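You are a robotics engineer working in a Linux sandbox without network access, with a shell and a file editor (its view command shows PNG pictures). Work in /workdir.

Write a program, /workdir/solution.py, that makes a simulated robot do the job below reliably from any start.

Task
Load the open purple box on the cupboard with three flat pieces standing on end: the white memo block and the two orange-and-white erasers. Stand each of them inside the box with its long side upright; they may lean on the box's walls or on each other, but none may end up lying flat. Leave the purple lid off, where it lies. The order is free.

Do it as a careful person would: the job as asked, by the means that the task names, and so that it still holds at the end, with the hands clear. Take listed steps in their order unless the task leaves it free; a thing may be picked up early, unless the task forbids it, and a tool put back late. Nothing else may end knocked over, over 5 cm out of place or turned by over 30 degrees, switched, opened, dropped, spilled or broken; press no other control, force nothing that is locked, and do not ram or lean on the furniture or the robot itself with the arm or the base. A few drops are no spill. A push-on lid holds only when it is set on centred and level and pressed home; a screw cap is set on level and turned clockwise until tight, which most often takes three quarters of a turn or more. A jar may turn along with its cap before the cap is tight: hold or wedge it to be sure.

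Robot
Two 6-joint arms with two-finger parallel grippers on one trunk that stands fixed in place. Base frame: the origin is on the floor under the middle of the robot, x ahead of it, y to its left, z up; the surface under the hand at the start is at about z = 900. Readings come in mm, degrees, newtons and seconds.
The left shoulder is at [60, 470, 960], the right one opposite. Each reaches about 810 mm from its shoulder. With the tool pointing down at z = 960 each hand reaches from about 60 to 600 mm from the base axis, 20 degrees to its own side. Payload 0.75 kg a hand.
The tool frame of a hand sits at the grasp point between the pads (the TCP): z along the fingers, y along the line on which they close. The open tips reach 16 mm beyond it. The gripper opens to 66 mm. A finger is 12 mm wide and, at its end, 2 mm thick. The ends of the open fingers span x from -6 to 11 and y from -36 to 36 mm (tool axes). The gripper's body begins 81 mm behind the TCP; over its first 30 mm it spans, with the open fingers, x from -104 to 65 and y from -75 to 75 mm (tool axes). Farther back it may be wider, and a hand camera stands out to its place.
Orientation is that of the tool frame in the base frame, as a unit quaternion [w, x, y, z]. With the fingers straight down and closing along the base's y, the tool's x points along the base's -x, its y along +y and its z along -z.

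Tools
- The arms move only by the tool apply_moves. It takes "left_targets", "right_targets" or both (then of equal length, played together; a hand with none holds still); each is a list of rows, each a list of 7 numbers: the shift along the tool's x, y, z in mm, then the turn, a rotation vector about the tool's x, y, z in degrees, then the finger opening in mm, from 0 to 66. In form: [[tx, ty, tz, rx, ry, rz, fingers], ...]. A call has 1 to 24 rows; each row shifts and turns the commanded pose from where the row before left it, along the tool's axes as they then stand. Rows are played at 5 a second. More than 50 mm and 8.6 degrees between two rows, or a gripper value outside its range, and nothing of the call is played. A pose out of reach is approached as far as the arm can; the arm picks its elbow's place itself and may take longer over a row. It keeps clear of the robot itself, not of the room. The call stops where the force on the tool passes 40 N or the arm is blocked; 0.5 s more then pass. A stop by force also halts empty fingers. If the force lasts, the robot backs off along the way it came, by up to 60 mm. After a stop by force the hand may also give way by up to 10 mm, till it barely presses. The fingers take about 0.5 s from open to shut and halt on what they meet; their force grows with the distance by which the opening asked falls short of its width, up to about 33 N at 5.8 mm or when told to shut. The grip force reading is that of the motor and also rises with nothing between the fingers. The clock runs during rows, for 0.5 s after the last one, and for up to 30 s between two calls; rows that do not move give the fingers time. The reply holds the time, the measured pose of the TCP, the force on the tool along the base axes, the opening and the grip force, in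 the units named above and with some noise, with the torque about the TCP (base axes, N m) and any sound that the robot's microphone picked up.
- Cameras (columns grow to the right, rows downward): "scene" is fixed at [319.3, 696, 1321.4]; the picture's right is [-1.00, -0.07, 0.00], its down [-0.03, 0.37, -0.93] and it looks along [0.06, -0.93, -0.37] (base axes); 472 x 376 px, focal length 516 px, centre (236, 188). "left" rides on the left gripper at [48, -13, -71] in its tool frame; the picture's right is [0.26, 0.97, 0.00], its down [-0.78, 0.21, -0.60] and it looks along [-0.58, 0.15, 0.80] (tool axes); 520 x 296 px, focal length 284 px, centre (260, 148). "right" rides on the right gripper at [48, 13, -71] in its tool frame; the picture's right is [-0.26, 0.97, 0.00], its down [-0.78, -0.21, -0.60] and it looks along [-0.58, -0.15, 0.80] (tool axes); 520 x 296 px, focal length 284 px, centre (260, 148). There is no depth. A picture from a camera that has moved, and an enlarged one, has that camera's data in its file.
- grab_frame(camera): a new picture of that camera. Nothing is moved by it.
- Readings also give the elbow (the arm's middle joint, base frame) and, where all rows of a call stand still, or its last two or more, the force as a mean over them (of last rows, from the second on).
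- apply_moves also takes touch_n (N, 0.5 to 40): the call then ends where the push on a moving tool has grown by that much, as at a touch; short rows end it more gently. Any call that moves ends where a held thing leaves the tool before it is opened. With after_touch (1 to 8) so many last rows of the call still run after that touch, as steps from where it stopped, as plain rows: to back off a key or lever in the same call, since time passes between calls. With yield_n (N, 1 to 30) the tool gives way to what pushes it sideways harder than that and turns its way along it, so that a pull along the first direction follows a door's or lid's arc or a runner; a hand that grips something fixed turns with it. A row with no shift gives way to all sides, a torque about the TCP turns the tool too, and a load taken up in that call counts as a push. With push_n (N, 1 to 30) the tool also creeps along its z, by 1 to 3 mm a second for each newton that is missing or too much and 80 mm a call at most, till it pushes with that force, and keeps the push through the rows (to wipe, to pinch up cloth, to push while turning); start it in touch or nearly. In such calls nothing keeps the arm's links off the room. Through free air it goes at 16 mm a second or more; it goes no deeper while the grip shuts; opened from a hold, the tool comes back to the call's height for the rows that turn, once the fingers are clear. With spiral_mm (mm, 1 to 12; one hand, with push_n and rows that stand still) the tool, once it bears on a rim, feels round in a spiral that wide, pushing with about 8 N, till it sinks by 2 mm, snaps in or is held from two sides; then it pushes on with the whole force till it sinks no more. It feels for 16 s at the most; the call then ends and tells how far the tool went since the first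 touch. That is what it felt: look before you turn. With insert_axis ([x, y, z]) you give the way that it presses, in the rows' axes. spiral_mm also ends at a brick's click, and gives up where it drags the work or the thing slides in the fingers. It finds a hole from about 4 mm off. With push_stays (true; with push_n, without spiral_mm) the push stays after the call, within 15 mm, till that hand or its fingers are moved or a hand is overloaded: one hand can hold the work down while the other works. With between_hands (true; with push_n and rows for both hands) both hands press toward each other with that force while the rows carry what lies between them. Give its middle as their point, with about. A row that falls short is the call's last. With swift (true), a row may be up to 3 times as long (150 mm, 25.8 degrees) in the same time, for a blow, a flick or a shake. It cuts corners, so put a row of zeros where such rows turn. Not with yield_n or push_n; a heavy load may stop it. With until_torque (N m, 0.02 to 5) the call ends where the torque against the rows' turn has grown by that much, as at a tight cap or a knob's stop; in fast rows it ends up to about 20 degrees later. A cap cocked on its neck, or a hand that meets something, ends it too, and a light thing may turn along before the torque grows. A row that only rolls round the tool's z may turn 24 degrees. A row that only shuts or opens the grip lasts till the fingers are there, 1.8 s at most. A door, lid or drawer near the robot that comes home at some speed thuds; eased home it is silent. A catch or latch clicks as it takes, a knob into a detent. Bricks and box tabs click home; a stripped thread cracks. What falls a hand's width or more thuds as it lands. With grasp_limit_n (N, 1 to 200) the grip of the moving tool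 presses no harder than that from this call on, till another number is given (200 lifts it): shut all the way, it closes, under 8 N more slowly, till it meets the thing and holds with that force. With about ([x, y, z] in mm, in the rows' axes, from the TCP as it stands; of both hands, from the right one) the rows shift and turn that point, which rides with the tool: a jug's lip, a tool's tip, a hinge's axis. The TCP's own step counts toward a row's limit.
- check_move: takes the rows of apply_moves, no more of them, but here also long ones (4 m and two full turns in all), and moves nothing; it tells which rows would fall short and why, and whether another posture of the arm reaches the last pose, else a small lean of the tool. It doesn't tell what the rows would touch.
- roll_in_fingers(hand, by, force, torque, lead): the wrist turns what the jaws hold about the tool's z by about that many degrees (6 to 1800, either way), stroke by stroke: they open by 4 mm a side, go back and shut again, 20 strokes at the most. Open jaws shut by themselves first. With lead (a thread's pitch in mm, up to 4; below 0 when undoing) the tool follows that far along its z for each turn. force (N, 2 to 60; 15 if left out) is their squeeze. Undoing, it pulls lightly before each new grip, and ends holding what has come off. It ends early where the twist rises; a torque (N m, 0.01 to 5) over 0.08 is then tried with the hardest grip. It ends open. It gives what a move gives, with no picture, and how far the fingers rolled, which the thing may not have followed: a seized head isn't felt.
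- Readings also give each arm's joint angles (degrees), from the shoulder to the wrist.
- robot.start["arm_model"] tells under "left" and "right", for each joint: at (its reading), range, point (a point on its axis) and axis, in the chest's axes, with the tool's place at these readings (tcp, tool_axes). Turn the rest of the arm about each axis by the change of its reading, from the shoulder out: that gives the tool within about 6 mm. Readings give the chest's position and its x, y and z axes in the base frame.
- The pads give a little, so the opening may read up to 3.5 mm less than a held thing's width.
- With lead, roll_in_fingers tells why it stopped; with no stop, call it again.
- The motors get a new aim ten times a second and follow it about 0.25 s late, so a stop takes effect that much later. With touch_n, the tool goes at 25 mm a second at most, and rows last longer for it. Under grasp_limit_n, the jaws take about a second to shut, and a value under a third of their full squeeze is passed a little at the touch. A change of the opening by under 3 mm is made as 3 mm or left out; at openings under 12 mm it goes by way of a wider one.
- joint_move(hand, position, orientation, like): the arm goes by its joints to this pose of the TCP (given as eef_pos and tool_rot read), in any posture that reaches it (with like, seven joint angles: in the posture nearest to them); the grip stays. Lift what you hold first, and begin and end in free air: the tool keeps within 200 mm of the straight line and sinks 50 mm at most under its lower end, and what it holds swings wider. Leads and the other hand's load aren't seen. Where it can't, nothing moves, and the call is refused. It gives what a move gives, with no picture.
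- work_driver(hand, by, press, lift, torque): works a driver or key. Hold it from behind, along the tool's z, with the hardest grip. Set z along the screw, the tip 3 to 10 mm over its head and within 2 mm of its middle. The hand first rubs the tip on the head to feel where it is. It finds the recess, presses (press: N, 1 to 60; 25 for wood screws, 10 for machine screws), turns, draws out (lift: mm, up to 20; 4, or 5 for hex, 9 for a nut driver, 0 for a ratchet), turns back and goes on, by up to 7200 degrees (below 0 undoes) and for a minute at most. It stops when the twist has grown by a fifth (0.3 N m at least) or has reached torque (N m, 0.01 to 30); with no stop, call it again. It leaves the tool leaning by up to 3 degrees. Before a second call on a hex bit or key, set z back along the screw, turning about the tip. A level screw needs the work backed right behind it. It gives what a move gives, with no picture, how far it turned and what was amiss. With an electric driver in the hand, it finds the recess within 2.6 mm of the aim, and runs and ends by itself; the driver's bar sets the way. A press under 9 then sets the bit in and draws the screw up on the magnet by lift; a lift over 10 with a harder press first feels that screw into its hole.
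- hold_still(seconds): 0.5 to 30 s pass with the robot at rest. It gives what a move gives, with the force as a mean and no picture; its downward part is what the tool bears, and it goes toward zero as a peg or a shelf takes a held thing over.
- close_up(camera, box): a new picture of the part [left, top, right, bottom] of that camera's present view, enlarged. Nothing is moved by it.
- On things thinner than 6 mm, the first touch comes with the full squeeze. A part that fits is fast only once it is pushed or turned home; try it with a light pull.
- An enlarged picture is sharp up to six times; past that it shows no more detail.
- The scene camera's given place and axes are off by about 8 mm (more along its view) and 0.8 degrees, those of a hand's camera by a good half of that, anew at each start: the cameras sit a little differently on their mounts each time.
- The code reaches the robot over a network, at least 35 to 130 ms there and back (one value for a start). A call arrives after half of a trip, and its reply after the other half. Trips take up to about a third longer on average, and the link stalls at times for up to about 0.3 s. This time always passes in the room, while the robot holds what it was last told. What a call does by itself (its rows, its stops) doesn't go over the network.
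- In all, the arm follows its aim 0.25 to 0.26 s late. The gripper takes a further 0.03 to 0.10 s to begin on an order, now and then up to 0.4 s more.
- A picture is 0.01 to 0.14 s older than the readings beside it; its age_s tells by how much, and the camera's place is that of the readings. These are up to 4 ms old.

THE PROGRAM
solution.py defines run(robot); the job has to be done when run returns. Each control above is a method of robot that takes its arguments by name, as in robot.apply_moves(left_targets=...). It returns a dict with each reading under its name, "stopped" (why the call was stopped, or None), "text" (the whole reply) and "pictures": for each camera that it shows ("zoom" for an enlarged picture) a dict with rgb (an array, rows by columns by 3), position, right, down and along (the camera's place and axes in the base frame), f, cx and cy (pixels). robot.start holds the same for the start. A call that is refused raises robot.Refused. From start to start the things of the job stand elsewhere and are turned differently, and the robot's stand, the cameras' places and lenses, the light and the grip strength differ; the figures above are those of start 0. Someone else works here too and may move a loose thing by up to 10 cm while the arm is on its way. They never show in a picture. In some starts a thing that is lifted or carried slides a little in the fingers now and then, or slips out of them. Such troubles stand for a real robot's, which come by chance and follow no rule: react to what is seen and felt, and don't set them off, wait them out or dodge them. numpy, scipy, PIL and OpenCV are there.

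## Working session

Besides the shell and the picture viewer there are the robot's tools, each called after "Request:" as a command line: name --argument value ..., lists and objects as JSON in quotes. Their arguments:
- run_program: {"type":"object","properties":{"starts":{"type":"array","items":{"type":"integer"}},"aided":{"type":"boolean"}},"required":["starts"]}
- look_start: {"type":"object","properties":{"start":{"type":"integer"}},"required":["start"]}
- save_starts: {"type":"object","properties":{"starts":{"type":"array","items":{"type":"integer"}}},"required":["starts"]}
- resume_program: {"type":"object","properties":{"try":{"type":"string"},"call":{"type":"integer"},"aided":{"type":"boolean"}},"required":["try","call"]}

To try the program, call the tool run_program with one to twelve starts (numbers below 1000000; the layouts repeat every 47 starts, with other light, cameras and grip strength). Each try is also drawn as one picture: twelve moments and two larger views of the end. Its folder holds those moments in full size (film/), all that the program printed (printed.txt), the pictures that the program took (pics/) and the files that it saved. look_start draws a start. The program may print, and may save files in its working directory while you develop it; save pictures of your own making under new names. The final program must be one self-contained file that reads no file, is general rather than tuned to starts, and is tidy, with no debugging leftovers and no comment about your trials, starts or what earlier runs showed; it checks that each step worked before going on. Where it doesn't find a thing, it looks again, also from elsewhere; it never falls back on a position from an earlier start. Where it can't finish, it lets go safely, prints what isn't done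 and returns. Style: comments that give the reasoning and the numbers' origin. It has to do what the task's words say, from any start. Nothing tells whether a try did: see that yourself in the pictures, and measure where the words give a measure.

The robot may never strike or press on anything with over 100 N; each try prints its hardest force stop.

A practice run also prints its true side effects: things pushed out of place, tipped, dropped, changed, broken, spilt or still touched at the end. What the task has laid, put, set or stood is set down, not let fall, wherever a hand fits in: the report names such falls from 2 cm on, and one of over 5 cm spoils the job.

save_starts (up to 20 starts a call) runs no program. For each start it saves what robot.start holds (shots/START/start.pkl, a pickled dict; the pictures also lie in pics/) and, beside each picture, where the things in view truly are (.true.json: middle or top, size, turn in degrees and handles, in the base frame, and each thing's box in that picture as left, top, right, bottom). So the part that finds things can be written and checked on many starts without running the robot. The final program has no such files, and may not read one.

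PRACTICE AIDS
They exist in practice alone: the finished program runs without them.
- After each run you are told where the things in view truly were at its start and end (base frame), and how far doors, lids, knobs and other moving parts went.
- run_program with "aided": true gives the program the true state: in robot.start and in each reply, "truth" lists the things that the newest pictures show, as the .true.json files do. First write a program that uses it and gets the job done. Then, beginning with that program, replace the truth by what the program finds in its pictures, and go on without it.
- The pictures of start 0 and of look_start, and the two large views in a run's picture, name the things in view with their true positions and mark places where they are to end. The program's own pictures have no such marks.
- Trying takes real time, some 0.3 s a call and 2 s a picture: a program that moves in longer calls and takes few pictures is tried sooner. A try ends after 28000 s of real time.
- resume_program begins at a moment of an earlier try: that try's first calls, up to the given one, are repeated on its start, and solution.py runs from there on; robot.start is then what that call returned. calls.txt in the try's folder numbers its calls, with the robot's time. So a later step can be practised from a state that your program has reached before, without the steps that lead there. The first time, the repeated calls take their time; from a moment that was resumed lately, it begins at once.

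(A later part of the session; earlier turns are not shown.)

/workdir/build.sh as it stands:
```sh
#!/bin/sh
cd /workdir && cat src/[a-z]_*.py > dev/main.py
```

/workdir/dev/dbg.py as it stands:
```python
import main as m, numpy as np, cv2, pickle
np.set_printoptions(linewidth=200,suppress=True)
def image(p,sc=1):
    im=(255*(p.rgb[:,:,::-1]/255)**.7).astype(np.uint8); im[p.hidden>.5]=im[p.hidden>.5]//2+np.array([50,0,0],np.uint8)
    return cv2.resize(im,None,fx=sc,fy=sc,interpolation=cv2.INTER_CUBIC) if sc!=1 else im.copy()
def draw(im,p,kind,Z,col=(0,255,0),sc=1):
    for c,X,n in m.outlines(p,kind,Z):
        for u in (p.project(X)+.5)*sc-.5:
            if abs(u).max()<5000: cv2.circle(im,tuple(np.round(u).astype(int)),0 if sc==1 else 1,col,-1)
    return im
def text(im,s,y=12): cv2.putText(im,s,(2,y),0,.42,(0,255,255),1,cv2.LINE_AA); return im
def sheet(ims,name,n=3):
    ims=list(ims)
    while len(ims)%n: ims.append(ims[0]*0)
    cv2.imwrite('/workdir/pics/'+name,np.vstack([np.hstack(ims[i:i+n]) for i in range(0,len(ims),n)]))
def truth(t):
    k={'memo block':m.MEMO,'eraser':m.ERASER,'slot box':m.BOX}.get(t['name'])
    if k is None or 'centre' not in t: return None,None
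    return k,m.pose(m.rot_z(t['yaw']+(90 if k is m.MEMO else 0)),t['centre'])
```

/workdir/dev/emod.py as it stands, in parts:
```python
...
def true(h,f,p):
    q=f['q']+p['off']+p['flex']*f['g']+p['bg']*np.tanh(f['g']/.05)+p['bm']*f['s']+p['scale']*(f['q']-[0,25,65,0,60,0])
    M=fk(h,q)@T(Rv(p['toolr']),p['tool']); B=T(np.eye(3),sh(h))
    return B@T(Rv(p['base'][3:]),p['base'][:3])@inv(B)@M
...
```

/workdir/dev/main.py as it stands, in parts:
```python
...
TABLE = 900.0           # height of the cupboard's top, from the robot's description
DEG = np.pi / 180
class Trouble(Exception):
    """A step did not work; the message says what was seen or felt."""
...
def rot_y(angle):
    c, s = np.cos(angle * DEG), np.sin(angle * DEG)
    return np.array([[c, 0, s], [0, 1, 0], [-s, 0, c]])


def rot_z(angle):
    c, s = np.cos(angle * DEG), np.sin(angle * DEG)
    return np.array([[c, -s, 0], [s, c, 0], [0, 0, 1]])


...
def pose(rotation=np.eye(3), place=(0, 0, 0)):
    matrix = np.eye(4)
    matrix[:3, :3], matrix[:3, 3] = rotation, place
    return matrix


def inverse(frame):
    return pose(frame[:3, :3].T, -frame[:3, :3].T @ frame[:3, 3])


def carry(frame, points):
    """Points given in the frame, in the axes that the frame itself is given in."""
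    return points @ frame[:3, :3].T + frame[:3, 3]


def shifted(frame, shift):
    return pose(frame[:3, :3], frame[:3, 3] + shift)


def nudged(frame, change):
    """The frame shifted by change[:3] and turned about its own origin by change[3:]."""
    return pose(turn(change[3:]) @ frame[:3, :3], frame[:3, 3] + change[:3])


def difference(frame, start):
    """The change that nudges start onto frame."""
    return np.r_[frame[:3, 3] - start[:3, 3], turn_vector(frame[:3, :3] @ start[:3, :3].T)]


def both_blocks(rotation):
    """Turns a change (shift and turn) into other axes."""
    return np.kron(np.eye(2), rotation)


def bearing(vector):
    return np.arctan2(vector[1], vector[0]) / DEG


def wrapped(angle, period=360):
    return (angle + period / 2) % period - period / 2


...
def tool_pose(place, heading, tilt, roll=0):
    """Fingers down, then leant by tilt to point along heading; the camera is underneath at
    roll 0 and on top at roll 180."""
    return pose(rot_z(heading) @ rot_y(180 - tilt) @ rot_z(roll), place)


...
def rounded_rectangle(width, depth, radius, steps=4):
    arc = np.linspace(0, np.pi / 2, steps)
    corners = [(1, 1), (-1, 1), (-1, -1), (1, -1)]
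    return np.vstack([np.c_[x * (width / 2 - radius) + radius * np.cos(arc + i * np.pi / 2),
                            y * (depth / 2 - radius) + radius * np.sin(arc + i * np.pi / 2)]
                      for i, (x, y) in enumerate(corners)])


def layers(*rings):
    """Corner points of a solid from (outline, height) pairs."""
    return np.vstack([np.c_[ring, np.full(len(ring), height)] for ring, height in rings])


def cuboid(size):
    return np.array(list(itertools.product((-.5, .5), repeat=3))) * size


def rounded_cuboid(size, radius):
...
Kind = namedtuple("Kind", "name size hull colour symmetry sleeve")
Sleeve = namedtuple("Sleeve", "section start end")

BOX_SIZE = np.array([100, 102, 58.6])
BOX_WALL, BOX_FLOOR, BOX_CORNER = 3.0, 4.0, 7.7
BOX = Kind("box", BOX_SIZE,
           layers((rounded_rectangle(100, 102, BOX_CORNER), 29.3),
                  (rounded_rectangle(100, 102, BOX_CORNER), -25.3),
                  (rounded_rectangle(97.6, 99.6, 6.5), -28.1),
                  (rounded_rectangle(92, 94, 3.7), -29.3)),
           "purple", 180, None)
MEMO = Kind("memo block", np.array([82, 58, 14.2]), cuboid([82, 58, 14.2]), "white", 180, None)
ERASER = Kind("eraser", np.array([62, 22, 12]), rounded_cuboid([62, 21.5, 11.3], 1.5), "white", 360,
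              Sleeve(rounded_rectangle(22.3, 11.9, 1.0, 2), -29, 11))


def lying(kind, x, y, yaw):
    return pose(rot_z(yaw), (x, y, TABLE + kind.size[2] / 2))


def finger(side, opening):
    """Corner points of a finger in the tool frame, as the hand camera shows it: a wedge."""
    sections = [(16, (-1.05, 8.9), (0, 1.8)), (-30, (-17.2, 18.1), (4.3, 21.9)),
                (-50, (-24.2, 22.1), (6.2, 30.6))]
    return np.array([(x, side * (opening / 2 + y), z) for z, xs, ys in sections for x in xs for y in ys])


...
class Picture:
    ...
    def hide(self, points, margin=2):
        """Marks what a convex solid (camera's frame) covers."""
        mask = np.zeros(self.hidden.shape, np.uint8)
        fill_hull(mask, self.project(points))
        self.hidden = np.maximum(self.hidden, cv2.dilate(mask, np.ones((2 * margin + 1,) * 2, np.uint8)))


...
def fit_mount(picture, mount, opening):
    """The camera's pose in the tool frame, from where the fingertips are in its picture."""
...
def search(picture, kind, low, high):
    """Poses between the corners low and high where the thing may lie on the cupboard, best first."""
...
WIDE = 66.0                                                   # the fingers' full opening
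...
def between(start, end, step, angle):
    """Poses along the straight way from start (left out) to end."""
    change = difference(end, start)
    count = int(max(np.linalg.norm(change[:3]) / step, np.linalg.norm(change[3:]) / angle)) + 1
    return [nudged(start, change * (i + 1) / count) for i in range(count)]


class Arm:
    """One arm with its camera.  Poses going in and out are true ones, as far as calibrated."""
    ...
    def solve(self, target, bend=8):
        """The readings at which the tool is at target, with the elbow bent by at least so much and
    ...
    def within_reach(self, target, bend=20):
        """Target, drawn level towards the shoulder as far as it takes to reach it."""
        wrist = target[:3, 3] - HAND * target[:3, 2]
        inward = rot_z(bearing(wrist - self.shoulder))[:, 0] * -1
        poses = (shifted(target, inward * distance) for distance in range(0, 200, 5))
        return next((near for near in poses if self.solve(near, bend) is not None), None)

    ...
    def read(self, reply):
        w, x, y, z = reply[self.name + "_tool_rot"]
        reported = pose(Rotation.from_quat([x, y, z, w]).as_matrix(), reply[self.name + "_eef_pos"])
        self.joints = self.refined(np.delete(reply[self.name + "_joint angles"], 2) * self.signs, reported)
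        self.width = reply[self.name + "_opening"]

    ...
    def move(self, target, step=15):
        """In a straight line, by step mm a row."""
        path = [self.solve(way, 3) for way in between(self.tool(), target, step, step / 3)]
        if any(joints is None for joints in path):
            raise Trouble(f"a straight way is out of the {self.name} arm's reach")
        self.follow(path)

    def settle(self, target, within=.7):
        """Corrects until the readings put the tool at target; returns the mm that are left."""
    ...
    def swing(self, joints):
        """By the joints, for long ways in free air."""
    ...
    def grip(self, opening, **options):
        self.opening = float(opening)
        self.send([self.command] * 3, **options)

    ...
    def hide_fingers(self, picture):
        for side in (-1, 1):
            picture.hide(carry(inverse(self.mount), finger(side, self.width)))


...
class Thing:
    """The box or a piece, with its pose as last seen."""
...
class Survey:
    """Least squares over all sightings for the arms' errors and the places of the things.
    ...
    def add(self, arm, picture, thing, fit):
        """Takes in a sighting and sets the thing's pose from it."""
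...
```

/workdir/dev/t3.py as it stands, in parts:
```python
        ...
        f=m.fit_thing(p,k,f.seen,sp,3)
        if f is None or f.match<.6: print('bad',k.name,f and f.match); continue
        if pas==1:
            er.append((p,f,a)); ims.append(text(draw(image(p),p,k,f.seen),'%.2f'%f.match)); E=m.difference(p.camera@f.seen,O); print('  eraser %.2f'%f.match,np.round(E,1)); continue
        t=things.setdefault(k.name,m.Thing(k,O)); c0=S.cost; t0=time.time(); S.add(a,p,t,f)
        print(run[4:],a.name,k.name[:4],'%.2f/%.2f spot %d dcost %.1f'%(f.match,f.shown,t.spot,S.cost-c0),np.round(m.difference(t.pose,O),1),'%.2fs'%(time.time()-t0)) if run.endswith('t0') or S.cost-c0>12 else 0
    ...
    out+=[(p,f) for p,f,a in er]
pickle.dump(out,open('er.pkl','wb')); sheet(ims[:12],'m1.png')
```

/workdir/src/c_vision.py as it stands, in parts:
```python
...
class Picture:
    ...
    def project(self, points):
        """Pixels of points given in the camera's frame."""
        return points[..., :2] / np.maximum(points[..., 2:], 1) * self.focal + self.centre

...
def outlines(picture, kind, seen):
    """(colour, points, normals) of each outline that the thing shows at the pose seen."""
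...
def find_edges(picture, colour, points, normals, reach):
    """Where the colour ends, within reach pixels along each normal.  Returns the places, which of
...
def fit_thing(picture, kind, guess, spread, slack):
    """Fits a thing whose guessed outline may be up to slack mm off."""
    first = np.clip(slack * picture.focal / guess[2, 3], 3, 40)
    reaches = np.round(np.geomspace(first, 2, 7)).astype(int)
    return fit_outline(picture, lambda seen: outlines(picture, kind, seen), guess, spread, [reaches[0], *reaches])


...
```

View /workdir/pics/m1.png

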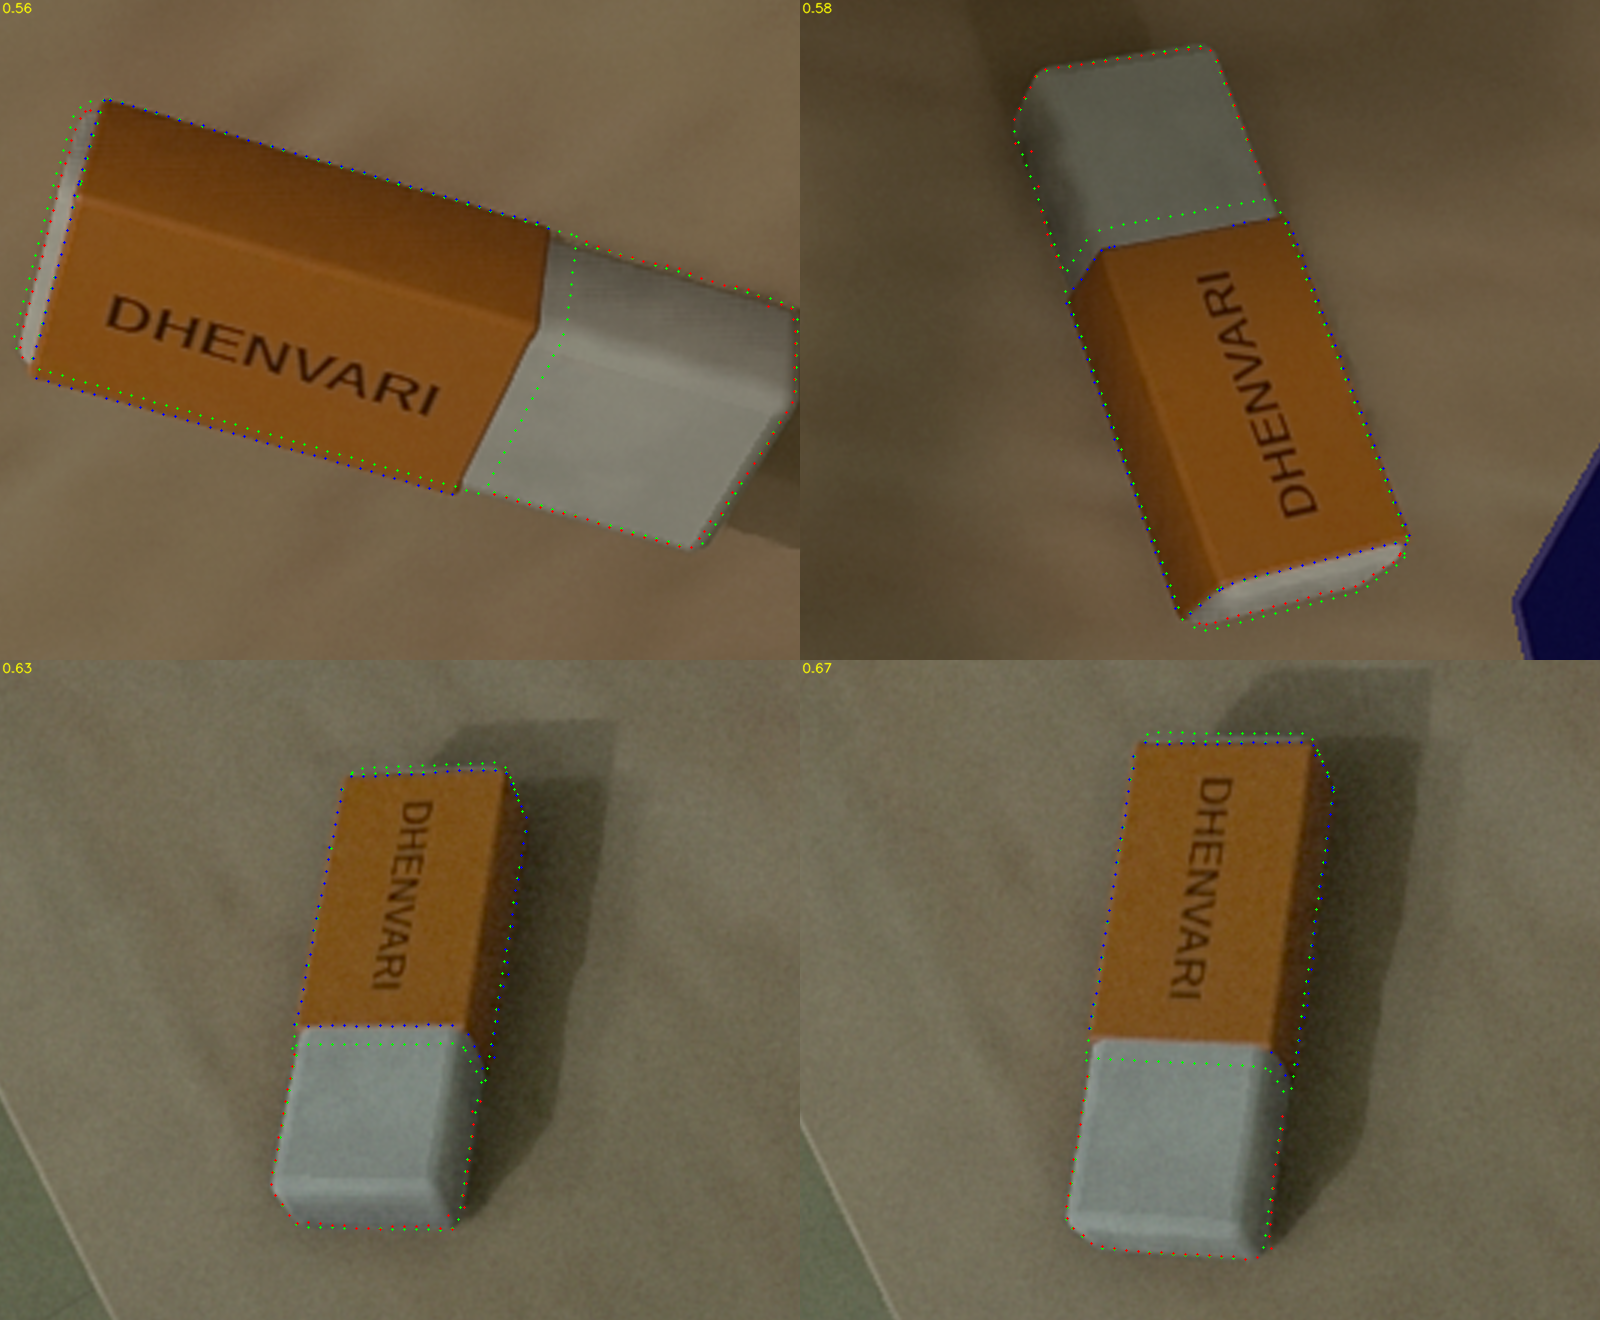

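```bash
cd /workdir/dev && sed -i "s/f.match<.6/f.match<.4/; s/        t=things.setdefault/        bx.append((p,f,k)); t=things.setdefault/; s/^out=\[\]/out=[];bx=[]/; s/^pickle.dump(out/pickle.dump(bx,open('bx.pkl','wb')); pickle.dump(out/" t3.py && python3 t3.py >/dev/null; cat > shp.py <<'E'
from dbg import *
def eraser(x):
    L,w,t,r,W,T,R,s0,s1=x
    return m.Kind('eraser',np.array([62,22,12]),m.rounded_cuboid([L,w,t],r),'white',360,m.Sleeve(m.rounded_rectangle(W,T,R,2),s0,s1))
def box(x):
    a,b,h,r,f,tp=x; rr=m.rounded_rectangle
    return m.Kind('box',m.BOX_SIZE,m.layers((rr(a,b,r),h-29.3),(rr(a-tp,b-tp,r),f-29.3),(rr(a-tp-.6*f,b-tp-.6*f,r-.3*f),.3*f-29.3),(rr(a-tp-2*f,b-tp-2*f,r-f),-29.3)),'purple',180,None)
def memo(x): return m.Kind('memo',m.MEMO.size,m.cuboid(x),'white',180,None)
def run(data,mk,x,sig,fix):
    x=np.array(x,float); x0=x.copy(); Z=[None]*len(data)
    for it in range(5):
        H=np.diag(1/np.array(sig)**2); g=H@(x0-x); ms=[]; k=mk(x)
        for i,(p,f) in enumerate(data):
            O=p.camera@f.seen; O=m.lying(k,*O[:2,3],m.bearing(O[:,0])); B=m.both_blocks(p.camera[:3,:3].T); C=B@np.diag([9,9,fix,.7,.7,9.])**2@B.T; G=m.inverse(p.camera)@O
            fs=[m.fit_thing(p,k,G@m.pose(m.rot_z(a)),C,3) for a in ((0,90) if k.name=='box' else (0,))]; fs=[a for a in fs if a]
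            if not fs: continue
            ff=max(fs,key=lambda a:a.match); ms.append(ff.match)
            if ff.match<.5: continue
            parts=[]
            for c,X,n in m.outlines(p,k,ff.seen):
                if not len(X): parts.append(None); continue
                e,ok,_=m.find_edges(p,c,X,n,4); parts.append((e[ok],n[ok]))
            def res(d,xx):
                r=[]
                for (c,X,n),pt in zip(m.outlines(p,mk(xx),m.nudged(ff.seen,d)),parts):
                    if pt is None or not len(pt[0]): continue
                    u=p.project(X); j=(np.linalg.norm(pt[0][:,None]-u,axis=2)+30*(1-pt[1]@n.T)).argmin(1); r.append(((pt[0]-u[j])*n[j]).sum(1))
                return np.concatenate(r)
            r0=res(np.zeros(6),x); w=1/(1+(r0/.8)**2)/.3**2*20/len(r0); h=.1
            Jm=np.array([(res(h*e,x)-res(-h*e,x))/2/h for e in np.eye(6)]).T; Jp=np.array([(res(np.zeros(6),x+h*e)-res(np.zeros(6),x-h*e))/2/h for e in np.eye(len(x))]).T
            P=np.linalg.inv(C); dz=m.difference(ff.seen@m.pose(m.rot_z(0 if ff is fs[0] else -90)),G)
            A=Jm.T@(Jm*w[:,None])+P; Bm=Jm.T@(Jp*w[:,None]); a=-Jm.T@(w*r0)-P@dz
            H+=Jp.T@(Jp*w[:,None])-Bm.T@np.linalg.solve(A,Bm); g+=-Jp.T@(w*r0)-Bm.T@np.linalg.solve(A,a)
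        x+=np.linalg.solve(H,g); print(np.round(x,2),'match',np.round(np.percentile(ms,[10,50,90]),2))
    print('sd',np.round(np.sqrt(np.diag(np.linalg.inv(H))),2))
run(pickle.load(open('er.pkl','rb')),eraser,[61.5,21.5,11.3,1.5,22.3,11.9,.7,-29.6,8.8],[1,1,1,.5,1,1,.3,1,1],1)
bx=pickle.load(open('bx.pkl','rb'))
run([(p,f) for p,f,k in bx if k.name=='box'],box,[100,102,58.6,7.7,4,0],[.1,1,1,2,1,2],1.5)
run([(p,f) for p,f,k in bx if k.name!='box'][::2],memo,[82,58,14.2],[.1,1,1],1.5)
E
time python3 shp.py
```

```text
[ 61.5   21.57  11.25   1.49  22.13  11.8    0.29 -29.43   8.43] match [0.71 0.79 0.87]
[ 61.51  21.58  11.22   1.5   22.04  11.72   0.15 -29.34   8.34] match [0.77 0.84 0.95]
[ 61.57  21.58  11.22   1.52  21.99  11.62   0.04 -29.33   8.33] match [0.78 0.84 0.93]
[ 61.59  21.58  11.2    1.51  21.99  11.62   0.04 -29.32   8.33] match [0.79 0.84 0.94]
[ 61.61  21.59  11.21   1.54  21.99  11.62   0.04 -29.31   8.33] match [0.79 0.84 0.95]
sd [0.05 0.04 0.06 0.06 0.02 0.03 0.01 0.03 0.02]
[100.02 101.97  58.65   7.69   4.78  -0.04] match [0.71 0.92 0.99]
[100.07 102.03  58.48   7.7    4.83  -0.03] match [0.71 0.93 0.99]
[100.09 102.07  58.46   7.72   4.89  -0.04] match [0.73 0.94 1.  ]
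[100.09 102.07  58.43   7.72   4.89  -0.04] match [0.73 0.94 1.  ]
[100.09 102.06  58.44   7.72   4.92  -0.02] match [0.73 0.94 1.  ]
sd [0.08 0.08 0.13 0.07 0.2  0.05]
[82.03 58.   14.21] match [0.83 0.98 1.  ]
[82.03 58.   14.2 ] match [0.83 0.98 1.  ]
[82.03 58.   14.2 ] match [0.81 0.98 1.  ]
[82.03 58.   14.21] match [0.82 0.98 1.  ]
[82.03 58.   14.21] match [0.82 0.98 1.  ]
sd [0.08 0.08 0.09]
real	0m37.539s
user	0m37.153s
sys	0m0.560s
```

```bash
cd /workdir/src && python3 - <<'E'
s=open('b_shapes.py').read()
a=s.index('BOX_SIZE ='); b=s.index('def lying')
s=s[:a]+'''BOX_WALL, BOX_FLOOR, BOX_CORNER = 3.0, 4.0, 7.7
BOX = Kind("box", np.array([100, 102, 58.5]),
           layers((rounded_rectangle(100, 102, BOX_CORNER), 29.25), (rounded_rectangle(100, 102, BOX_CORNER), -24.35),
                  (rounded_rectangle(97.1, 99.1, 6.2), -27.8), (rounded_rectangle(90.2, 92.2, 2.8), -29.25)),
           "purple", 180, None)
MEMO = Kind("memo block", np.array([82, 58, 14.2]), cuboid([82, 58, 14.2]), "white", 180, None)
ERASER = Kind("eraser", np.array([61.6, 22, 11.6]), rounded_cuboid([61.6, 21.6, 11.2], 1.5), "white", 360,
              Sleeve(np.array([(11, 5.8), (-11, 5.8), (-11, -5.8), (11, -5.8)]), -29.3, 8.3))


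'''+s[b:]
open('b_shapes.py','w').write(s)
E
cat > f_plan.py <<'E'
# ----------------------------------------------------------------------------------- planning

def edge_points(corners, spacing):
    """Points along the twelve edges of a solid whose eight corners are in cuboid()'s order."""
    pairs = [(i, i | bit) for i in range(8) for bit in (1, 2, 4) if not i & bit]
    return np.vstack([np.linspace(corners[i], corners[j], int(np.linalg.norm(corners[i] - corners[j]) / spacing) + 2)
                      for i, j in pairs])


# The gripper's body, the hand camera and the bracket opposite it, as boxes in the tool frame:
# from the robot's description and the scene camera's pictures.
BODY = np.vstack([edge_points(cuboid(np.subtract(high, low)) + np.add(high, low) / 2, 15) for low, high in [
    ((-40, -75, -140), (40, 75, -81)), ((-25, -64, -81), (25, 64, -50)),
    ((35, -32, -100), (65, 32, -60)), ((-108, -25, -120), (-40, 25, -96))]])
FLAT_THINGS = 15        # the body keeps above whatever lies flat on the cupboard


def distance_to(points, thing):
    """How far points are from a thing, below 0 inside it; the box counts with its walls only."""
    own = np.abs(carry(inverse(thing.pose), points))
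    beyond = own - thing.kind.size / 2
    if thing.kind is BOX:
        corner = beyond[:, :2] + BOX_CORNER
        outside = np.linalg.norm(np.maximum(corner, 0), axis=1) + np.minimum(corner.max(1), 0) - BOX_CORNER
        beyond = np.c_[np.abs(outside + BOX_WALL / 2) - BOX_WALL / 2, beyond[:, 2]]
    return np.linalg.norm(np.maximum(beyond, 0), axis=1) + np.minimum(beyond.max(1), 0)


def clearance(tools, opening, things, load=None):
    """The least room that the hand at these poses has, in mm; the body must leave 4 mm more.
    load is (kind, pose in the tool frame) of what it holds."""
    parts = [edge_points(finger(side, opening)[:8], 4) for side in (-1, 1)]
    if load:
        parts.append(carry(load[1], edge_points(cuboid(load[0].size), 4)))
    points = np.vstack([BODY, *parts])
    allowance = np.tile(np.where(np.arange(len(points)) < len(BODY), 4, 0), len(tools))
    points = np.vstack([carry(tool, points) for tool in tools])
    room = [points[allowance > 0, 2].min() - TABLE - FLAT_THINGS]
    return min(room + [(distance_to(points, thing) - allowance).min() for thing in things])


def way_through(*poses):
    return [poses[0]] + [way for start, end in zip(poses, poses[1:]) for way in between(start, end, 10, 10)]


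def grasp_frame(kind, end, tilt):
    """The tool in the frame of a lying piece.  end (1 or -1) is the side along x that will be its
    foot; the fingers point that way and pinch the other end."""
    s, c = np.sin(tilt * DEG), np.cos(tilt * DEG)
    # The tip's edge runs from (x, z) = (-1, 16) to (8.9, 16).  Its second corner stays 1.5 mm over
    # the cupboard.  Its first reaches so far along the piece, and will be just below the box's rim
    # with an eraser, and above the erasers with the memo block.
    bite = 17 if kind is MEMO else 14
    place = (end * (bite - kind.size[0] / 2 - 16 * s - c), 0, 1.5 + 16 * c + 8.9 * s - kind.size[2] / 2)
    return tool_pose(place, 0 if end > 0 else 180, tilt)


def open_for(kind):
    return min(WIDE, kind.size[1] + 16)


def release_for(kind):
    return min(WIDE, kind.size[1] + 7)


def strain(joints):
    """A cost for postures that are hard to steer: a stretched elbow or a straight wrist."""
    return max(0, 40 - joints[2]) / 8 + max(0, 14 - abs(joints[4])) / 4


# The way to a piece on the cupboard and back: tool poses from which it is seen, just over it,
# round it, and clear of everything with it.
Pick = namedtuple("Pick", "arm end tilt look over grasp lifted cost")


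def plan_pick(arm, kind, place, end, tilt, things):
    grasp = place @ grasp_frame(kind, end, tilt)
    over = shifted(grasp, (0, 0, kind.size[2] + 6) - 8 * grasp[:3, 2] * (1, 1, 0))
    joints = [arm.solve(tool) for tool in (grasp, over)]
    if joints[0] is None or joints[1] is None:
        return None
    # The camera is underneath and sees the piece best from farther back along the fingers.
    look = arm.within_reach(shifted(grasp, (0, 0, 10) - 70 * grasp[:3, 2]))
    lifted = arm.within_reach(shifted(over, (0, 0, 100)))
    if look is None or lifted is None or np.linalg.norm((look - over)[:2, 3]) > 75:
        return None
    room = min(clearance(way_through(lifted, look, over, grasp), open_for(kind), things),
               clearance(way_through(over, lifted), kind.size[1], things, (kind, inverse(grasp) @ place)))
    if room < 3:
        return None
    return Pick(arm, end, tilt, look, over, grasp, lifted, strain(joints[1]) + max(0, 10 - room) / 4)


def upright(kind, end, heading, lean):
    """A piece on its foot at the origin, the face it lay on towards heading and leaning that way."""
    rotation = rot_z(heading) @ rot_y(lean) @ rot_y(90) @ np.diag([1, -1, -1]) @ rot_z(0 if end > 0 else 180)
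    return pose(rotation, (0, 0, -(kind.hull @ rotation[2]).min()))


Stand = namedtuple("Stand", "place heading lean cost")


def stands(kind, end, lean, box, others):
    """Places in the box for a piece: for each heading and sideways offset, as far ahead as there is
    room, so that the piece has a wall or a neighbour right behind it to lean on."""
    floor = carry(box.pose, np.array([0, 0, BOX_FLOOR - BOX.size[2] / 2]))
    ahead = np.arange(-15, 55.)
    found = []
    for skew in range(0, 360, 5):
        heading = wrapped(bearing(box.pose[:, 0]) + skew)
        if abs(heading) > 95:
            continue
        place, axes = upright(kind, end, heading, lean), rot_z(heading)
        points = carry(place, edge_points(cuboid(kind.size), 6))
        for aside in ((-22, -18, -9, 0, 9, 18, 22) if kind is ERASER else (-6, 0, 6)):
            shifts = floor + axes[:, 1] * aside + axes[:, 0] * ahead[:, None]
            moved = (points + shifts[:, None]).reshape(-1, 3)
            room = np.min([distance_to(moved, thing) for thing in [box] + others], 0).reshape(len(ahead), -1).min(1)
            free = room > 3
            # The far end of the first free stretch.
            last = np.flatnonzero(free[:-1] & ~free[1:])
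            if len(last):
                # Square to a wall is best; an eraser keeps to one side to leave room for the other.
                cost = abs(wrapped(skew, 90)) / 25 + abs(abs(aside) - (18 if kind is ERASER else 0)) / 6
                found.append(Stand(shifted(place, shifts[last[0]]), heading, lean, cost - ahead[last[0]] / 15))
    return found


# The way into the box: tool poses from which it is seen, with the piece's foot over the rim,
# with the piece set down, and drawn back from it.
Put = namedtuple("Put", "arm stand ready entry down back cost")


def plan_put(arm, kind, hold, stand, things):
    down = stand.place @ inverse(hold)
    joints = arm.solve(down)
    if joints is None:
        return None
    forward = rot_z(stand.heading)[:, 0]
    rise = np.array([0, 0, BOX.size[2] - BOX_FLOOR + 10])
    back = shifted(down, (0, 0, 8) - 55 * down[:3, 2])
    # Coming down at a slant keeps the piece off the far wall and asks less reach of the arm.
    for setback in (12, 24, 36, 48):
        entry = shifted(down, rise - setback * forward)
        ready = arm.within_reach(shifted(down, rise + (0, 0, 20) - 75 * forward))
        way = way_through(entry, down)
        if ready is None or any(arm.solve(tool) is None for tool in (back, *way_through(ready, entry), *way)):
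            continue
        if clearance(way_through(ready, entry) + way, kind.size[1], things, (kind, hold)) < 2.5:
            return None
        room = clearance(way_through(down, back), release_for(kind), things)
        if room < 2.5:
            return None
        return Put(arm, stand, ready, entry, down, back, stand.cost + strain(joints) + max(0, 9 - room) / 2)
    return None


def best_put(arm, kind, hold, options, things):
    """The cheapest way into the box; those that promise most are checked first."""
    ranked = []
    for stand in options:
        joints = arm.solve(stand.place @ inverse(hold))
        if joints is not None:
            ranked.append((stand.cost + strain(joints), stand))
    best = None
    for least, stand in sorted(ranked, key=lambda entry: entry[0])[:40]:
        if best and best.cost < least + .3:
            break
        put = plan_put(arm, kind, hold, stand, things)
        if put and (best is None or put.cost < best.cost):
            best = put
    return best


E
cat > g_job.py <<'E'
# ---------------------------------------------------------------------------------------- job

AREA = np.array([(250, -400), (800, 450)])      # the part of the cupboard that the arms can reach
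GRIP = 20                                       # N; ample for pieces of some 50 g
LEAN = {ERASER.name: 6, MEMO.name: 2}


def level_spread(picture, across, height, tilt, yaw):
    """Covariance, in the camera's axes, of a pose known to so many mm and degrees in the room's."""
    axes = both_blocks(picture.camera[:3, :3].T)
    return axes @ np.diag([across, across, height, tilt, tilt, yaw]) ** 2 @ axes.T


def convincing(fit, shown):
    return fit is not None and fit.match > .6 and fit.shown > shown


class Job:
    def __init__(self, robot):
        self.arms = [Arm(robot, "left"), Arm(robot, "right")]
        self.survey = Survey(self.arms)
        self.box, self.pieces = None, []
        self.load = {}            # arm -> (piece, its pose in the tool frame)
        self.overviews = []       # (arm, picture) of the cupboard from above

    def things(self, but=None):
        held = [piece for piece, _ in self.load.values()]
        return [thing for thing in [self.box] + self.pieces if thing and thing is not but and thing not in held]

    # getting about

    def travel(self, arm, target):
        """Swings to target, by way of higher poses where the direct swing would come too low."""
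        goal = arm.solve(target)
        if goal is None:
            raise Trouble(f"a pose is out of the {arm.name} arm's reach")
        piece, hold = self.load.get(arm, (None, None))

        def clear(start, end):
            tools = [arm.tool(joints) for joints in np.linspace(start, end, 12)]
            load = piece and (piece.kind, hold)
            lowest = min(carry(tool @ hold, piece.kind.hull)[:, 2].min() if piece else tool[2, 3] - 20 for tool in tools)
            return lowest > TABLE + 30 and clearance(tools, arm.opening, self.things(), load) > 15

        def raised(tool, height):
            high = arm.within_reach(shifted(tool, (0, 0, max(0, TABLE + height - tool[2, 3]))))
            return tool if high is None else high

        for height in (0, 160, 220):
            first, last = (raised(tool, height) if height else tool for tool in (arm.tool(), target))
            start, end = arm.solve(first, 0), arm.solve(last, 0)
            if height == 220 or (start is not None and clear(start, end)):
                break
        if np.abs(first - arm.tool()).max() > 5:
            arm.move(first, 30)
        arm.swing(end)
        if np.abs(last - target).max() > 1:
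            arm.move(target, 30)

    def park(self, arm):
        """Before its own shoulder, high up and out of the other arm's way."""
        self.travel(arm, tool_pose((270, 380 * arm.side, TABLE + 250), -20 * arm.side, 0))

    def bring(self, arm, target):
        """Takes one arm to work, after the other has made room."""
        for other in self.arms:
            if other is not arm and other.tool()[1, 3] * other.side < 340:
                self.park(other)
        self.travel(arm, target)

    # looking

    def view(self, arm, subject=None, whole=None, around=None):
        """A picture in which the fingers, their load and what stands in the box hide what is behind."""
        picture = arm.picture(whole, around)
        arm.hide_fingers(picture)
        piece, hold = self.load.get(arm, (None, None))
        if piece and piece is not subject:
            picture.hide(carry(inverse(arm.mount) @ hold, piece.kind.hull), 5)
        for piece in self.pieces:
            if piece.standing and piece is not subject:
                picture.hide(carry(inverse(picture.camera) @ piece.pose, piece.kind.hull), 5)
        return picture

    def measure(self, arm, whole, thing, guess, shown):
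        """Fits a thing near guess in the whole view, then in an enlarged one, and takes it in."""
        height, tilt = (2, 1) if arm.calibrated else (15, 4)
        kind, spread = thing.kind, level_spread(whole, 20, height, tilt, 10)
        rough = fit_thing(whole, kind, inverse(whole.camera) @ guess, spread, 8)
        if not convincing(rough, shown):
            return False
        close = self.view(arm, thing, whole, whole.project(carry(rough.seen, kind.hull)))
        # The box is 2 mm from square, which only the enlarged picture can tell.
        fits = [fit_thing(close, kind, rough.seen @ pose(rot_z(quarter)), spread, 3)
                for quarter in ((0, 90) if kind is BOX else (0,))]
        fit = max(fits, key=lambda fit: fit.match if fit else 0)
        if not convincing(fit, shown):
            return False
        self.survey.add(arm, close, thing, fit)
        return True

    def look(self, arm, thing, radius=130, shown=.45):
        """Looks for a thing where it was, and else within radius of there."""
        whole = self.view(arm, thing)
        if arm.calibrated and self.measure(arm, whole, thing, thing.pose, shown):
            return True
        place = thing.pose[:2, 3]
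        for guess in search(whole, thing.kind, place - radius, place + radius):
            if not self.known(thing.kind, guess, but=thing) and self.measure(arm, whole, thing, guess, max(shown, .45)):
                return True
        return False

    def known(self, kind, place, but=None):
        """Whether another thing of this kind is known to lie there."""
        return any(thing.kind is kind and np.linalg.norm((thing.pose - place)[:2, 3]) < 20 for thing in self.things(but))

    def aimed(self, arm, target, aside, tilt, roll):
        """The nearest pose that shows target between the fingertips, the hand pointing aside from
        the line from the shoulder."""
        frame = tool_pose((0, 0, 0), bearing(target - arm.shoulder) + aside, tilt, roll)
        camera = frame @ arm.mount
        for distance in range(210, 420, 15):
            tool = shifted(frame, target - carry(camera, np.array([0, -.1, 1]) * distance))
            if tool[2, 3] > TABLE + 125 and arm.solve(tool, 20) is not None:
                return tool
        return None

    def overlook(self, arm, x, y, tilt):
        """A picture of the cupboard from above, with the camera on top of the hand."""
        self.bring(arm, arm.within_reach(tool_pose((x, y * arm.side, TABLE + 250), 0, tilt, 180)))
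        picture = self.view(arm)
        self.overviews.append((arm, picture))
        return picture

    def find_mount(self, arm):
        """The fingertips must show against something bright, so one picture is not trusted alone."""
        mounts = []
        for x, y, tilt in ((430, 250, 40), (430, 90, 40), (470, 150, 25), (400, 0, 35)):
            mount = fit_mount(self.overlook(arm, x, y, tilt), arm.reported_mount, arm.width)
            if mount is not None and any(np.abs(difference(mount, other)).max() < .7 for other in mounts):
                arm.mount = mount
                return
            mounts += [] if mount is None else [mount]
        raise Trouble(f"the {arm.name} camera does not show its fingertips")

    def discover(self, arm, picture, kinds):
        """Takes in the things of these kinds that the picture shows and that are still missing."""
        for kind in kinds:
            for guess in search(picture, kind, *AREA):
                count = sum(thing.kind is kind for thing in [self.box] + self.pieces if thing)
                thing = Thing(kind, guess)
                if count < (2 if kind is ERASER else 1) and not self.known(kind, guess) \
                        and self.measure(arm, picture, thing, guess, .7):
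                    if kind is BOX:
                        self.box = thing
                    else:
                        self.pieces.append(thing)

    def sweep(self, kinds, enough):
        """Looks over the cupboard, from more and more places, until enough() is found."""
        places = [(450, 230, 55), (450, 70, 55), (420, 70, 30), (420, 230, 30)]
        more = [(480, 0, 62), (480, 150, 62), (480, 320, 55), (380, 0, 20), (380, 150, 20), (380, 320, 30)]
        for views in (places, more):
            for arm in sorted(self.arms, key=lambda arm: arm.tool()[1, 3] * arm.side):
                for view in views:
                    if enough():
                        return
                    self.discover(arm, self.overlook(arm, *view), kinds)
        if not enough():
            raise Trouble("not everything was found on the cupboard")

    def calibrate(self, arm):
        """Looks at the box from postures like those of the work to come."""
        good = 0
        for posture in [(20, 50, 180), (-25, 55, 180), (-45, 35, 180), (45, 35, 180), (0, 5, 0), (45, 10, 0),
                        (-45, 10, 0), (15, 65, 180), (-20, 20, 0), (25, 25, 0), (-12, 40, 180)]:
            tool = self.aimed(arm, self.box.pose[:3, 3], *posture)
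            if tool is not None and good < 6:
                self.bring(arm, tool)
                good += self.look(arm, self.box)
        if good < 3:
            raise Trouble(f"the {arm.name} camera does not make out the box")
        arm.calibrated = True

    # handling

    def pick(self, piece, plan):
        """Takes the piece up, aiming afresh from each picture on the way to it."""
        arm, kind = plan.arm, piece.kind
        self.bring(arm, plan.look)
        arm.grip(open_for(kind))
        for stage in ("over", "grasp"):
            before = piece.pose
            if not self.look(arm, piece, shown=.3):
                raise Trouble(f"the {kind.name} is not where it was")
            if np.linalg.norm((piece.pose - before)[:2, 3]) > 12:
                raise Trouble(f"the {kind.name} has been moved")
            plan = plan_pick(arm, kind, piece.pose, plan.end, plan.tilt, self.things(piece))
            if plan is None:
                raise Trouble(f"the {kind.name} can't be taken as planned")
            arm.move(getattr(plan, stage), 8)
            if arm.settle(getattr(plan, stage)) > 3:
                raise Trouble(f"the fingers do not get round the {kind.name}")
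        arm.grip(0, grasp_limit_n=GRIP)
        if abs(arm.width - kind.size[1]) > 4:
            raise Trouble(f"the fingers shut to {arm.width} mm on the {kind.name}")
        self.load[arm], piece.spot = (piece, inverse(arm.tool()) @ piece.pose), None
        self.check_hold(arm)
        arm.move(plan.over, 8)
        arm.move(plan.lifted, 20)
        self.check_hold(arm)

    def check_hold(self, arm):
        """Measures how the piece sits in the fingers; returns by how many mm its corners have moved."""
        piece, hold = self.load[arm]
        kind = piece.kind
        whole = self.view(arm, piece)
        axes = both_blocks(arm.mount[:3, :3].T)
        spread = axes @ np.diag([4, 1, 4, 1, 8, 1]) ** 2 @ axes.T
        fit = fit_thing(whole, kind, inverse(arm.mount) @ hold, spread, 4)
        return fit

    def put(self, arm, end):
        """Stands the held piece in the box."""
        piece, hold = self.load[arm]
        kind = piece.kind

        def planned():
            others = [other for other in self.pieces if other.standing]
            plan = best_put(arm, kind, hold, stands(kind, end, LEAN[kind.name], self.box, others), self.things())
            if plan is None:
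                raise Trouble(f"there is no way into the box with the {kind.name}")
            return plan

        plan = planned()
        self.travel(arm, plan.ready)
        self.check_hold(arm)
        self.look(arm, self.box, shown=.25)
        plan = planned()
        arm.move(plan.entry)
        arm.settle(plan.entry, 1.5)
        self.check_hold(arm)
        before = self.box.pose
        self.look(arm, self.box, shown=.25)
        down = self.box.pose @ inverse(before) @ plan.down
        near = nudged(down, difference(plan.entry, plan.down) * .1)
        arm.move(near, 8)
        arm.settle(near)
        arm.move(down, 3)
        self.check_hold(arm)
        piece.pose = arm.tool() @ hold
        arm.grip(release_for(kind))
        del self.load[arm]
        piece.standing = True
        self.view(arm, piece)
        arm.move(plan.back, 8)
        self.view(arm, piece)
        arm.move(plan.ready, 20)
        self.view(arm, piece)

    def choose(self, piece):
        kind, options = piece.kind, []
        others = [other for other in self.pieces if other.standing]
        for end in (1, -1):
            places = None
            for arm, tilt in itertools.product(self.arms, (20, 25, 30, 35, 40, 45)):
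                pick = plan_pick(arm, kind, piece.pose, end, tilt, self.things(piece))
                if pick:
                    places = places or stands(kind, end, LEAN[kind.name], self.box, others)
                    put = best_put(arm, kind, inverse(grasp_frame(kind, end, tilt)), places, self.things(piece))
                    if put:
                        options.append((pick.cost + put.cost + abs(tilt - 33) / 10, pick))
        return min(options, key=lambda option: option[0])[1] if options else None

    def do(self):
        for arm in self.arms:
            # Straight up first: the hand may start among tall things.
            here = arm.tool()
            arm.move(arm.within_reach(shifted(here, (min(0, 290 - here[0, 3]), 0, max(0, TABLE + 270 - here[2, 3])))), 30)
        for arm in self.arms:
            self.park(arm)
        for arm in self.arms:
            self.find_mount(arm)
        self.sweep([BOX], lambda: self.box)
        for arm in self.arms[::-1]:
            self.calibrate(arm)
        self.sweep([MEMO, ERASER], lambda: len(self.pieces) == 3)
        for piece in sorted(self.pieces, key=lambda piece: piece.kind is MEMO):
            plan = self.choose(piece)
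            if plan is None:
                print("no direct way for", piece.kind.name)
                continue
            self.pick(piece, plan)
            self.put(plan.arm, plan.end)
        for arm in self.arms:
            self.park(arm)


def run(robot):
    Job(robot).do()
E
cd .. && ./build.sh && cat > dev/wrap.py <<'E'
"dev wrapper: runs main with logging"
import sys,pickle,time,traceback,numpy as np
sys.path.insert(0,'/workdir/dev')
import main as m, dbg, cv2
LOG=open('log.txt','w'); state={'t':0,'truth':None,'n':0,'calls':0}; PICS=[]; FITS=[]
def log(*a): print('[%d %.0f]'%(state['calls'],state['t']),*a,file=LOG,flush=True)
r1=lambda v:np.round(v,1)
def P(M): return '%s yaw %.1f tilt %.1f'%(r1(M[:3,3]),m.bearing(M[:,0]),np.degrees(np.arccos(np.clip(M[2,2],-1,1))))
class Proxy:
    def __init__(s,r): s.r=r; s.start=r.start; s.Refused=r.Refused
    def __getattr__(s,n):
        f=getattr(s.r,n)
        def g(**k):
            x=f(**k); state['calls']+=1; state['t']=x.get('time_s',state['t']); state['reply']=x
            if x.get('truth'): state['truth']=x['truth']
            if x.get('stopped'): log('STOP',x['text'][:600])
            if n in('apply_moves','joint_move'):
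                ex=[l for l in x['text'].split('\n') if l and not l.startswith(('left_','right_','time_s','chest'))]
                if ex and ex!=state.get('ex'): log('  text',' | '.join(ex)[:300]); state['ex']=ex
            for p in (x.get('pictures') or {}).values(): state['shot']=p
            return x
        return g
def hook(obj,name,after=None,before=None):
    f=getattr(obj,name)
    def g(*a,**k):
        if before: before(*a,**k)
        t=time.process_time()
        try: r=f(*a,**k)
        except m.Trouble as e:
            if not getattr(e,'told',0): log('TROUBLE in',name,e); e.told=1
            raise
        state['dt']=time.process_time()-t
        if after: after(r,*a,**k)
        return r
    setattr(obj,name,g)
def tr():
    T=state['truth']; T=T.get('things',T) if isinstance(T,dict) else T
    return ' '.join('%s%s y%s t%s;'%(t['name'][:4],[int(v) for t0 in [t['centre']] for v in t0],t.get('yaw'),t.get('tilt')) for t in T or [] if t['name'] in('eraser','memo block') and 'centre' in t)
def onpic(p,arm,*a,**k):
    p.id=len(PICS); p.call=state['calls']; PICS.append(dict(shot=state['shot'],arm=arm.name,cast=p.cast,joints=p.joints,camera=p.camera,mount=arm.mount,width=arm.width,truth=state['truth'],call=state['calls'],pic=p))
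def onfit(f,p,kind,guess,spread,slack):
    FITS.append(dict(id=p.id,kind=kind.name,guess=guess,spread=spread,slack=slack,fit=f and tuple(f)))
def install():
    hook(m.Arm,'picture',onpic); hook(m,'fit_thing',onfit)
    hook(m.Arm,'settle',lambda r,a,t,*x,**k: log('  settle',a.name,'%.1f'%r,r1(m.difference(a.tool(),t))))
    hook(m.Arm,'move',lambda r,a,t,*x,**k: log('  move',a.name,r1(t[:3,3]),'err',r1(m.difference(a.tool(),t)),'q',np.round(a.joints),'F',state['reply'][a.name+'_ft_force']))
    hook(m.Arm,'swing',lambda r,a,q: log('  swing',a.name,r1(a.tool()[:3,3]),'q',np.round(a.joints),'dq',r1(a.joints-q)))
    hook(m.Arm,'grip',lambda r,a,o,**k: log('  grip',a.name,o,a.width,state['reply'][a.name+'_finger_force']))
    def b(s,a,p,t,f): state['c0']=s.cost; state['p0']=t.pose
    hook(m.Survey,'add',lambda r,s,a,p,t,f: log(' seen#%d'%p.id,a.name,t.kind.name,'%.2f/%.2f'%(f.match,f.shown),'spot',t.spot,'dc %.1f'%(s.cost-state['c0']),P(t.pose),'d',r1(m.difference(t.pose,state['p0'])[:3])),b)
    hook(m.Job,'look',lambda r,j,a,t,**k: r or log(' LOOK FAILED #%d'%(len(PICS)-1),t.kind.name))
    hook(m.Job,'calibrate',lambda r,j,a: log('calibrated',a.name,r1(a.errors)))
    hook(m.Job,'find_mount',lambda r,j,a: log('mount',a.name,r1(m.difference(a.mount,a.reported_mount))))
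    hook(m.Job,'pick',None,lambda j,p,pl,*x: log('PICK',p.kind.name,pl.arm.name,pl.end,pl.tilt,'cost %.1f'%pl.cost))
    hook(m.Job,'choose',lambda r,*a: log('choose %.1fs'%state['dt']))
    import extra; extra.install(m,hook,log,state,PICS,FITS,tr,P)
def run(robot,fn=None):
    install()
    try: (fn or m.run)(Proxy(robot))
    except Exception: log(traceback.format_exc()); traceback.print_exc(limit=-2,file=sys.stdout)
    for p in PICS: p['hidden']=p.pop('pic').hidden>.5
    pickle.dump(dict(pics=PICS,fits=FITS,start=dict(robot.start)),open('log.pkl','wb'))
    print('done t',state['t'],'calls',state['calls'])
E
cat > dev/extra.py <<'E'
import numpy as np
def install(m,hook,log,state,PICS,FITS,tr,P):
    def ch(f,j,a):
        p,h=j.load[a]; log(' hold#%d'%(len(PICS)-1),f and '%.2f/%.2f %s'%(f.match,f.shown,np.round(m.difference(a.mount@f.seen,h),1)),'expect',P(a.tool()@h),'w',a.width,tr())
    hook(m.Job,'check_hold',ch)
    hook(m.Job,'put',lambda r,j,a,e: log('PUT done',[P(p.pose) for p in j.pieces if p.standing],tr()))
E
cat > solution.py <<'E'
import sys; sys.path.insert(0,'/workdir/dev')
from wrap import run
E
cat > dev/t5.py <<'E'
from dbg import *
import os,json,time
class R: pass
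for s in sorted(int(x) for x in os.listdir('../shots')):
    r=R(); r.start=pickle.load(open(f'../shots/{s}/start.pkl','rb')); j=m.Job(r)
    for t in json.load(open(f'../shots/{s}/pics/000_scene.true.json'))['things']:
        k,O=truth(t)
        if k is None: continue
        th=m.Thing(k,m.lying(k,*O[:2,3],m.bearing(O[:,0])))
        if k is m.BOX: j.box=th
        else: j.pieces.append(th)
    out=str(s); t0=time.time()
    for p in sorted(j.pieces,key=lambda p:p.kind is m.MEMO):
        pl=j.choose(p); k=p.kind; oth=[o for o in j.pieces if o.standing]
        if pl is None:
            c=[(u,t) for a in j.arms for t in(20,25,30,35,40) for u in [m.best_put(a,k,m.inverse(m.grasp_frame(k,1,t)),m.stands(k,1,m.LEAN[k.name],j.box,oth),j.things(p))] if u]
            anyp=any(m.plan_pick(a,k,p.pose,e,t,j.things(p)) for a in j.arms for e in(1,-1) for t in range(0,55,5))
            if not c: out+=' | %s NO PUT'%k.name[:4]; continue
            put,t=min(c,key=lambda x:x[0].cost); out+=' | %s STAGE%s %s a%d'%(k.name[:4],'' if anyp else ' NOPICK',put.arm.name[0],t)
        else:
            put=m.best_put(pl.arm,k,m.inverse(m.grasp_frame(k,pl.end,pl.tilt)),m.stands(k,pl.end,m.LEAN[k.name],j.box,oth),j.things(p)); out+=' | %s %s a%d c%.1f'%(k.name[:4],pl.arm.name[0],pl.tilt,pl.cost)
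        p.pose=put.stand.place; p.standing=True; out+=' put c%.1f h%.0f q2 %.0f q4 %.0f'%(put.cost,put.stand.heading,*put.arm.solve(put.down)[[2,4]])
    print(out,'%.0fs'%(time.time()-t0),flush=True)
E
cd dev && time python3 t5.py
```

```text
0 | eras r a40 c0.3 put c-0.4 h82 q2 57 q4 61 | eras STAGE r a40 put c-0.4 h-8 q2 70 q4 54 | memo l a25 c0.0 put c2.7 h-28 q2 41 q4 37 8s
1 | eras r a35 c0.0 put c0.9 h34 q2 36 q4 42 | eras r a35 c0.0 put c0.8 h44 q2 47 q4 37 | memo STAGE r a30 put c0.1 h44 q2 65 q4 20 8s
3 | eras l a30 c0.0 put c1.2 h-16 q2 40 q4 44 | eras r a35 c0.0 put c0.7 h74 q2 37 q4 53 | memo STAGE NOPICK l a35 put c-0.7 h-16 q2 39 q4 48 10s
4 | eras l a25 c0.0 put c4.4 h-44 q2 23 q4 35 | eras l a30 c0.0 put c3.3 h-44 q2 27 q4 40 | memo l a35 c0.0 put c0.1 h-44 q2 37 q4 38 4s
6 | eras l a35 c0.0 put c0.0 h9 q2 46 q4 69 | eras l a35 c0.0 put c0.0 h9 q2 62 q4 62 | memo STAGE NOPICK l a25 put c-1.1 h9 q2 65 q4 64 9s
7 | eras l a35 c0.0 put c0.0 h-63 q2 61 q4 39 | eras l a35 c0.0 put c0.0 h-63 q2 67 q4 35 | memo l a35 c0.0 put c-1.1 h-63 q2 73 q4 33 8s
8 | eras l a35 c0.0 put c0.3 h-42 q2 43 q4 40 | eras l a35 c0.0 put c0.8 h-42 q2 46 q4 38 | memo l a35 c0.0 put c-1.1 h-37 q2 59 q4 28 6s
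9 | eras l a35 c0.0 put c0.0 h-93 q2 52 q4 67 | eras STAGE l a40 put c-0.4 h-3 q2 50 q4 55 | memo l a35 c0.0 put c-1.2 h-3 q2 70 q4 45 9s
10 | eras r a35 c0.0 put c0.0 h19 q2 49 q4 47 | eras r a35 c0.0 put c0.5 h24 q2 40 q4 49 | memo l a30 c0.0 put c-1.1 h19 q2 42 q4 78 6s
11 | eras l a30 c0.0 put c1.9 h-32 q2 39 q4 37 | eras r a35 c0.0 put c0.0 h73 q2 57 q4 47 | memo l a35 c0.0 put c-0.3 h-27 q2 39 q4 43 5s
12 | eras l a35 c0.0 put c0.0 h-7 q2 50 q4 44 | eras l a35 c0.0 put c0.0 h-7 q2 58 q4 39 | memo l a35 c0.0 put c-1.1 h-7 q2 64 q4 37 6s
13 | eras l a35 c0.0 put c0.4 h-47 q2 39 q4 40 | eras r a35 c0.0 put c0.0 h48 q2 57 q4 32 | memo l a40 c1.1 put c-0.9 h-37 q2 45 q4 41 6s
15 | eras l a35 c0.0 put c0.3 h-22 q2 46 q4 41 | eras l a35 c0.0 put c0.7 h-12 q2 45 q4 48 | memo l a35 c0.0 put c-0.1 h-17 q2 58 q4 39 6s
16 | eras r a35 c0.0 put c0.0 h13 q2 46 q4 40 | eras r a35 c0.0 put c0.3 h13 q2 37 q4 45 | memo r a35 c0.0 put c-1.1 h13 q2 56 q4 35 7s
17 | eras l a25 c0.6 put c5.0 h-37 q2 20 q4 37 | eras r a30 c0.0 put c1.9 h58 q2 33 q4 43 | memo l a30 c0.0 put c0.9 h-47 q2 38 q4 31 8s
18 | eras STAGE r a25 put c5.1 h41 q2 26 q4 34 | eras r a25 c0.0 put c3.8 h46 q2 31 q4 35 | memo STAGE r a25 put c0.6 h61 q2 42 q4 42 8s
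19 | eras l a35 c0.0 put c0.0 h-1 q2 71 q4 52 | eras l a35 c0.0 put c0.0 h-1 q2 80 q4 47 | memo STAGE NOPICK l a25 put c-1.1 h-1 q2 87 q4 49 9s
real	2m2.678s
user	1m58.873s
sys	0m3.880s
```

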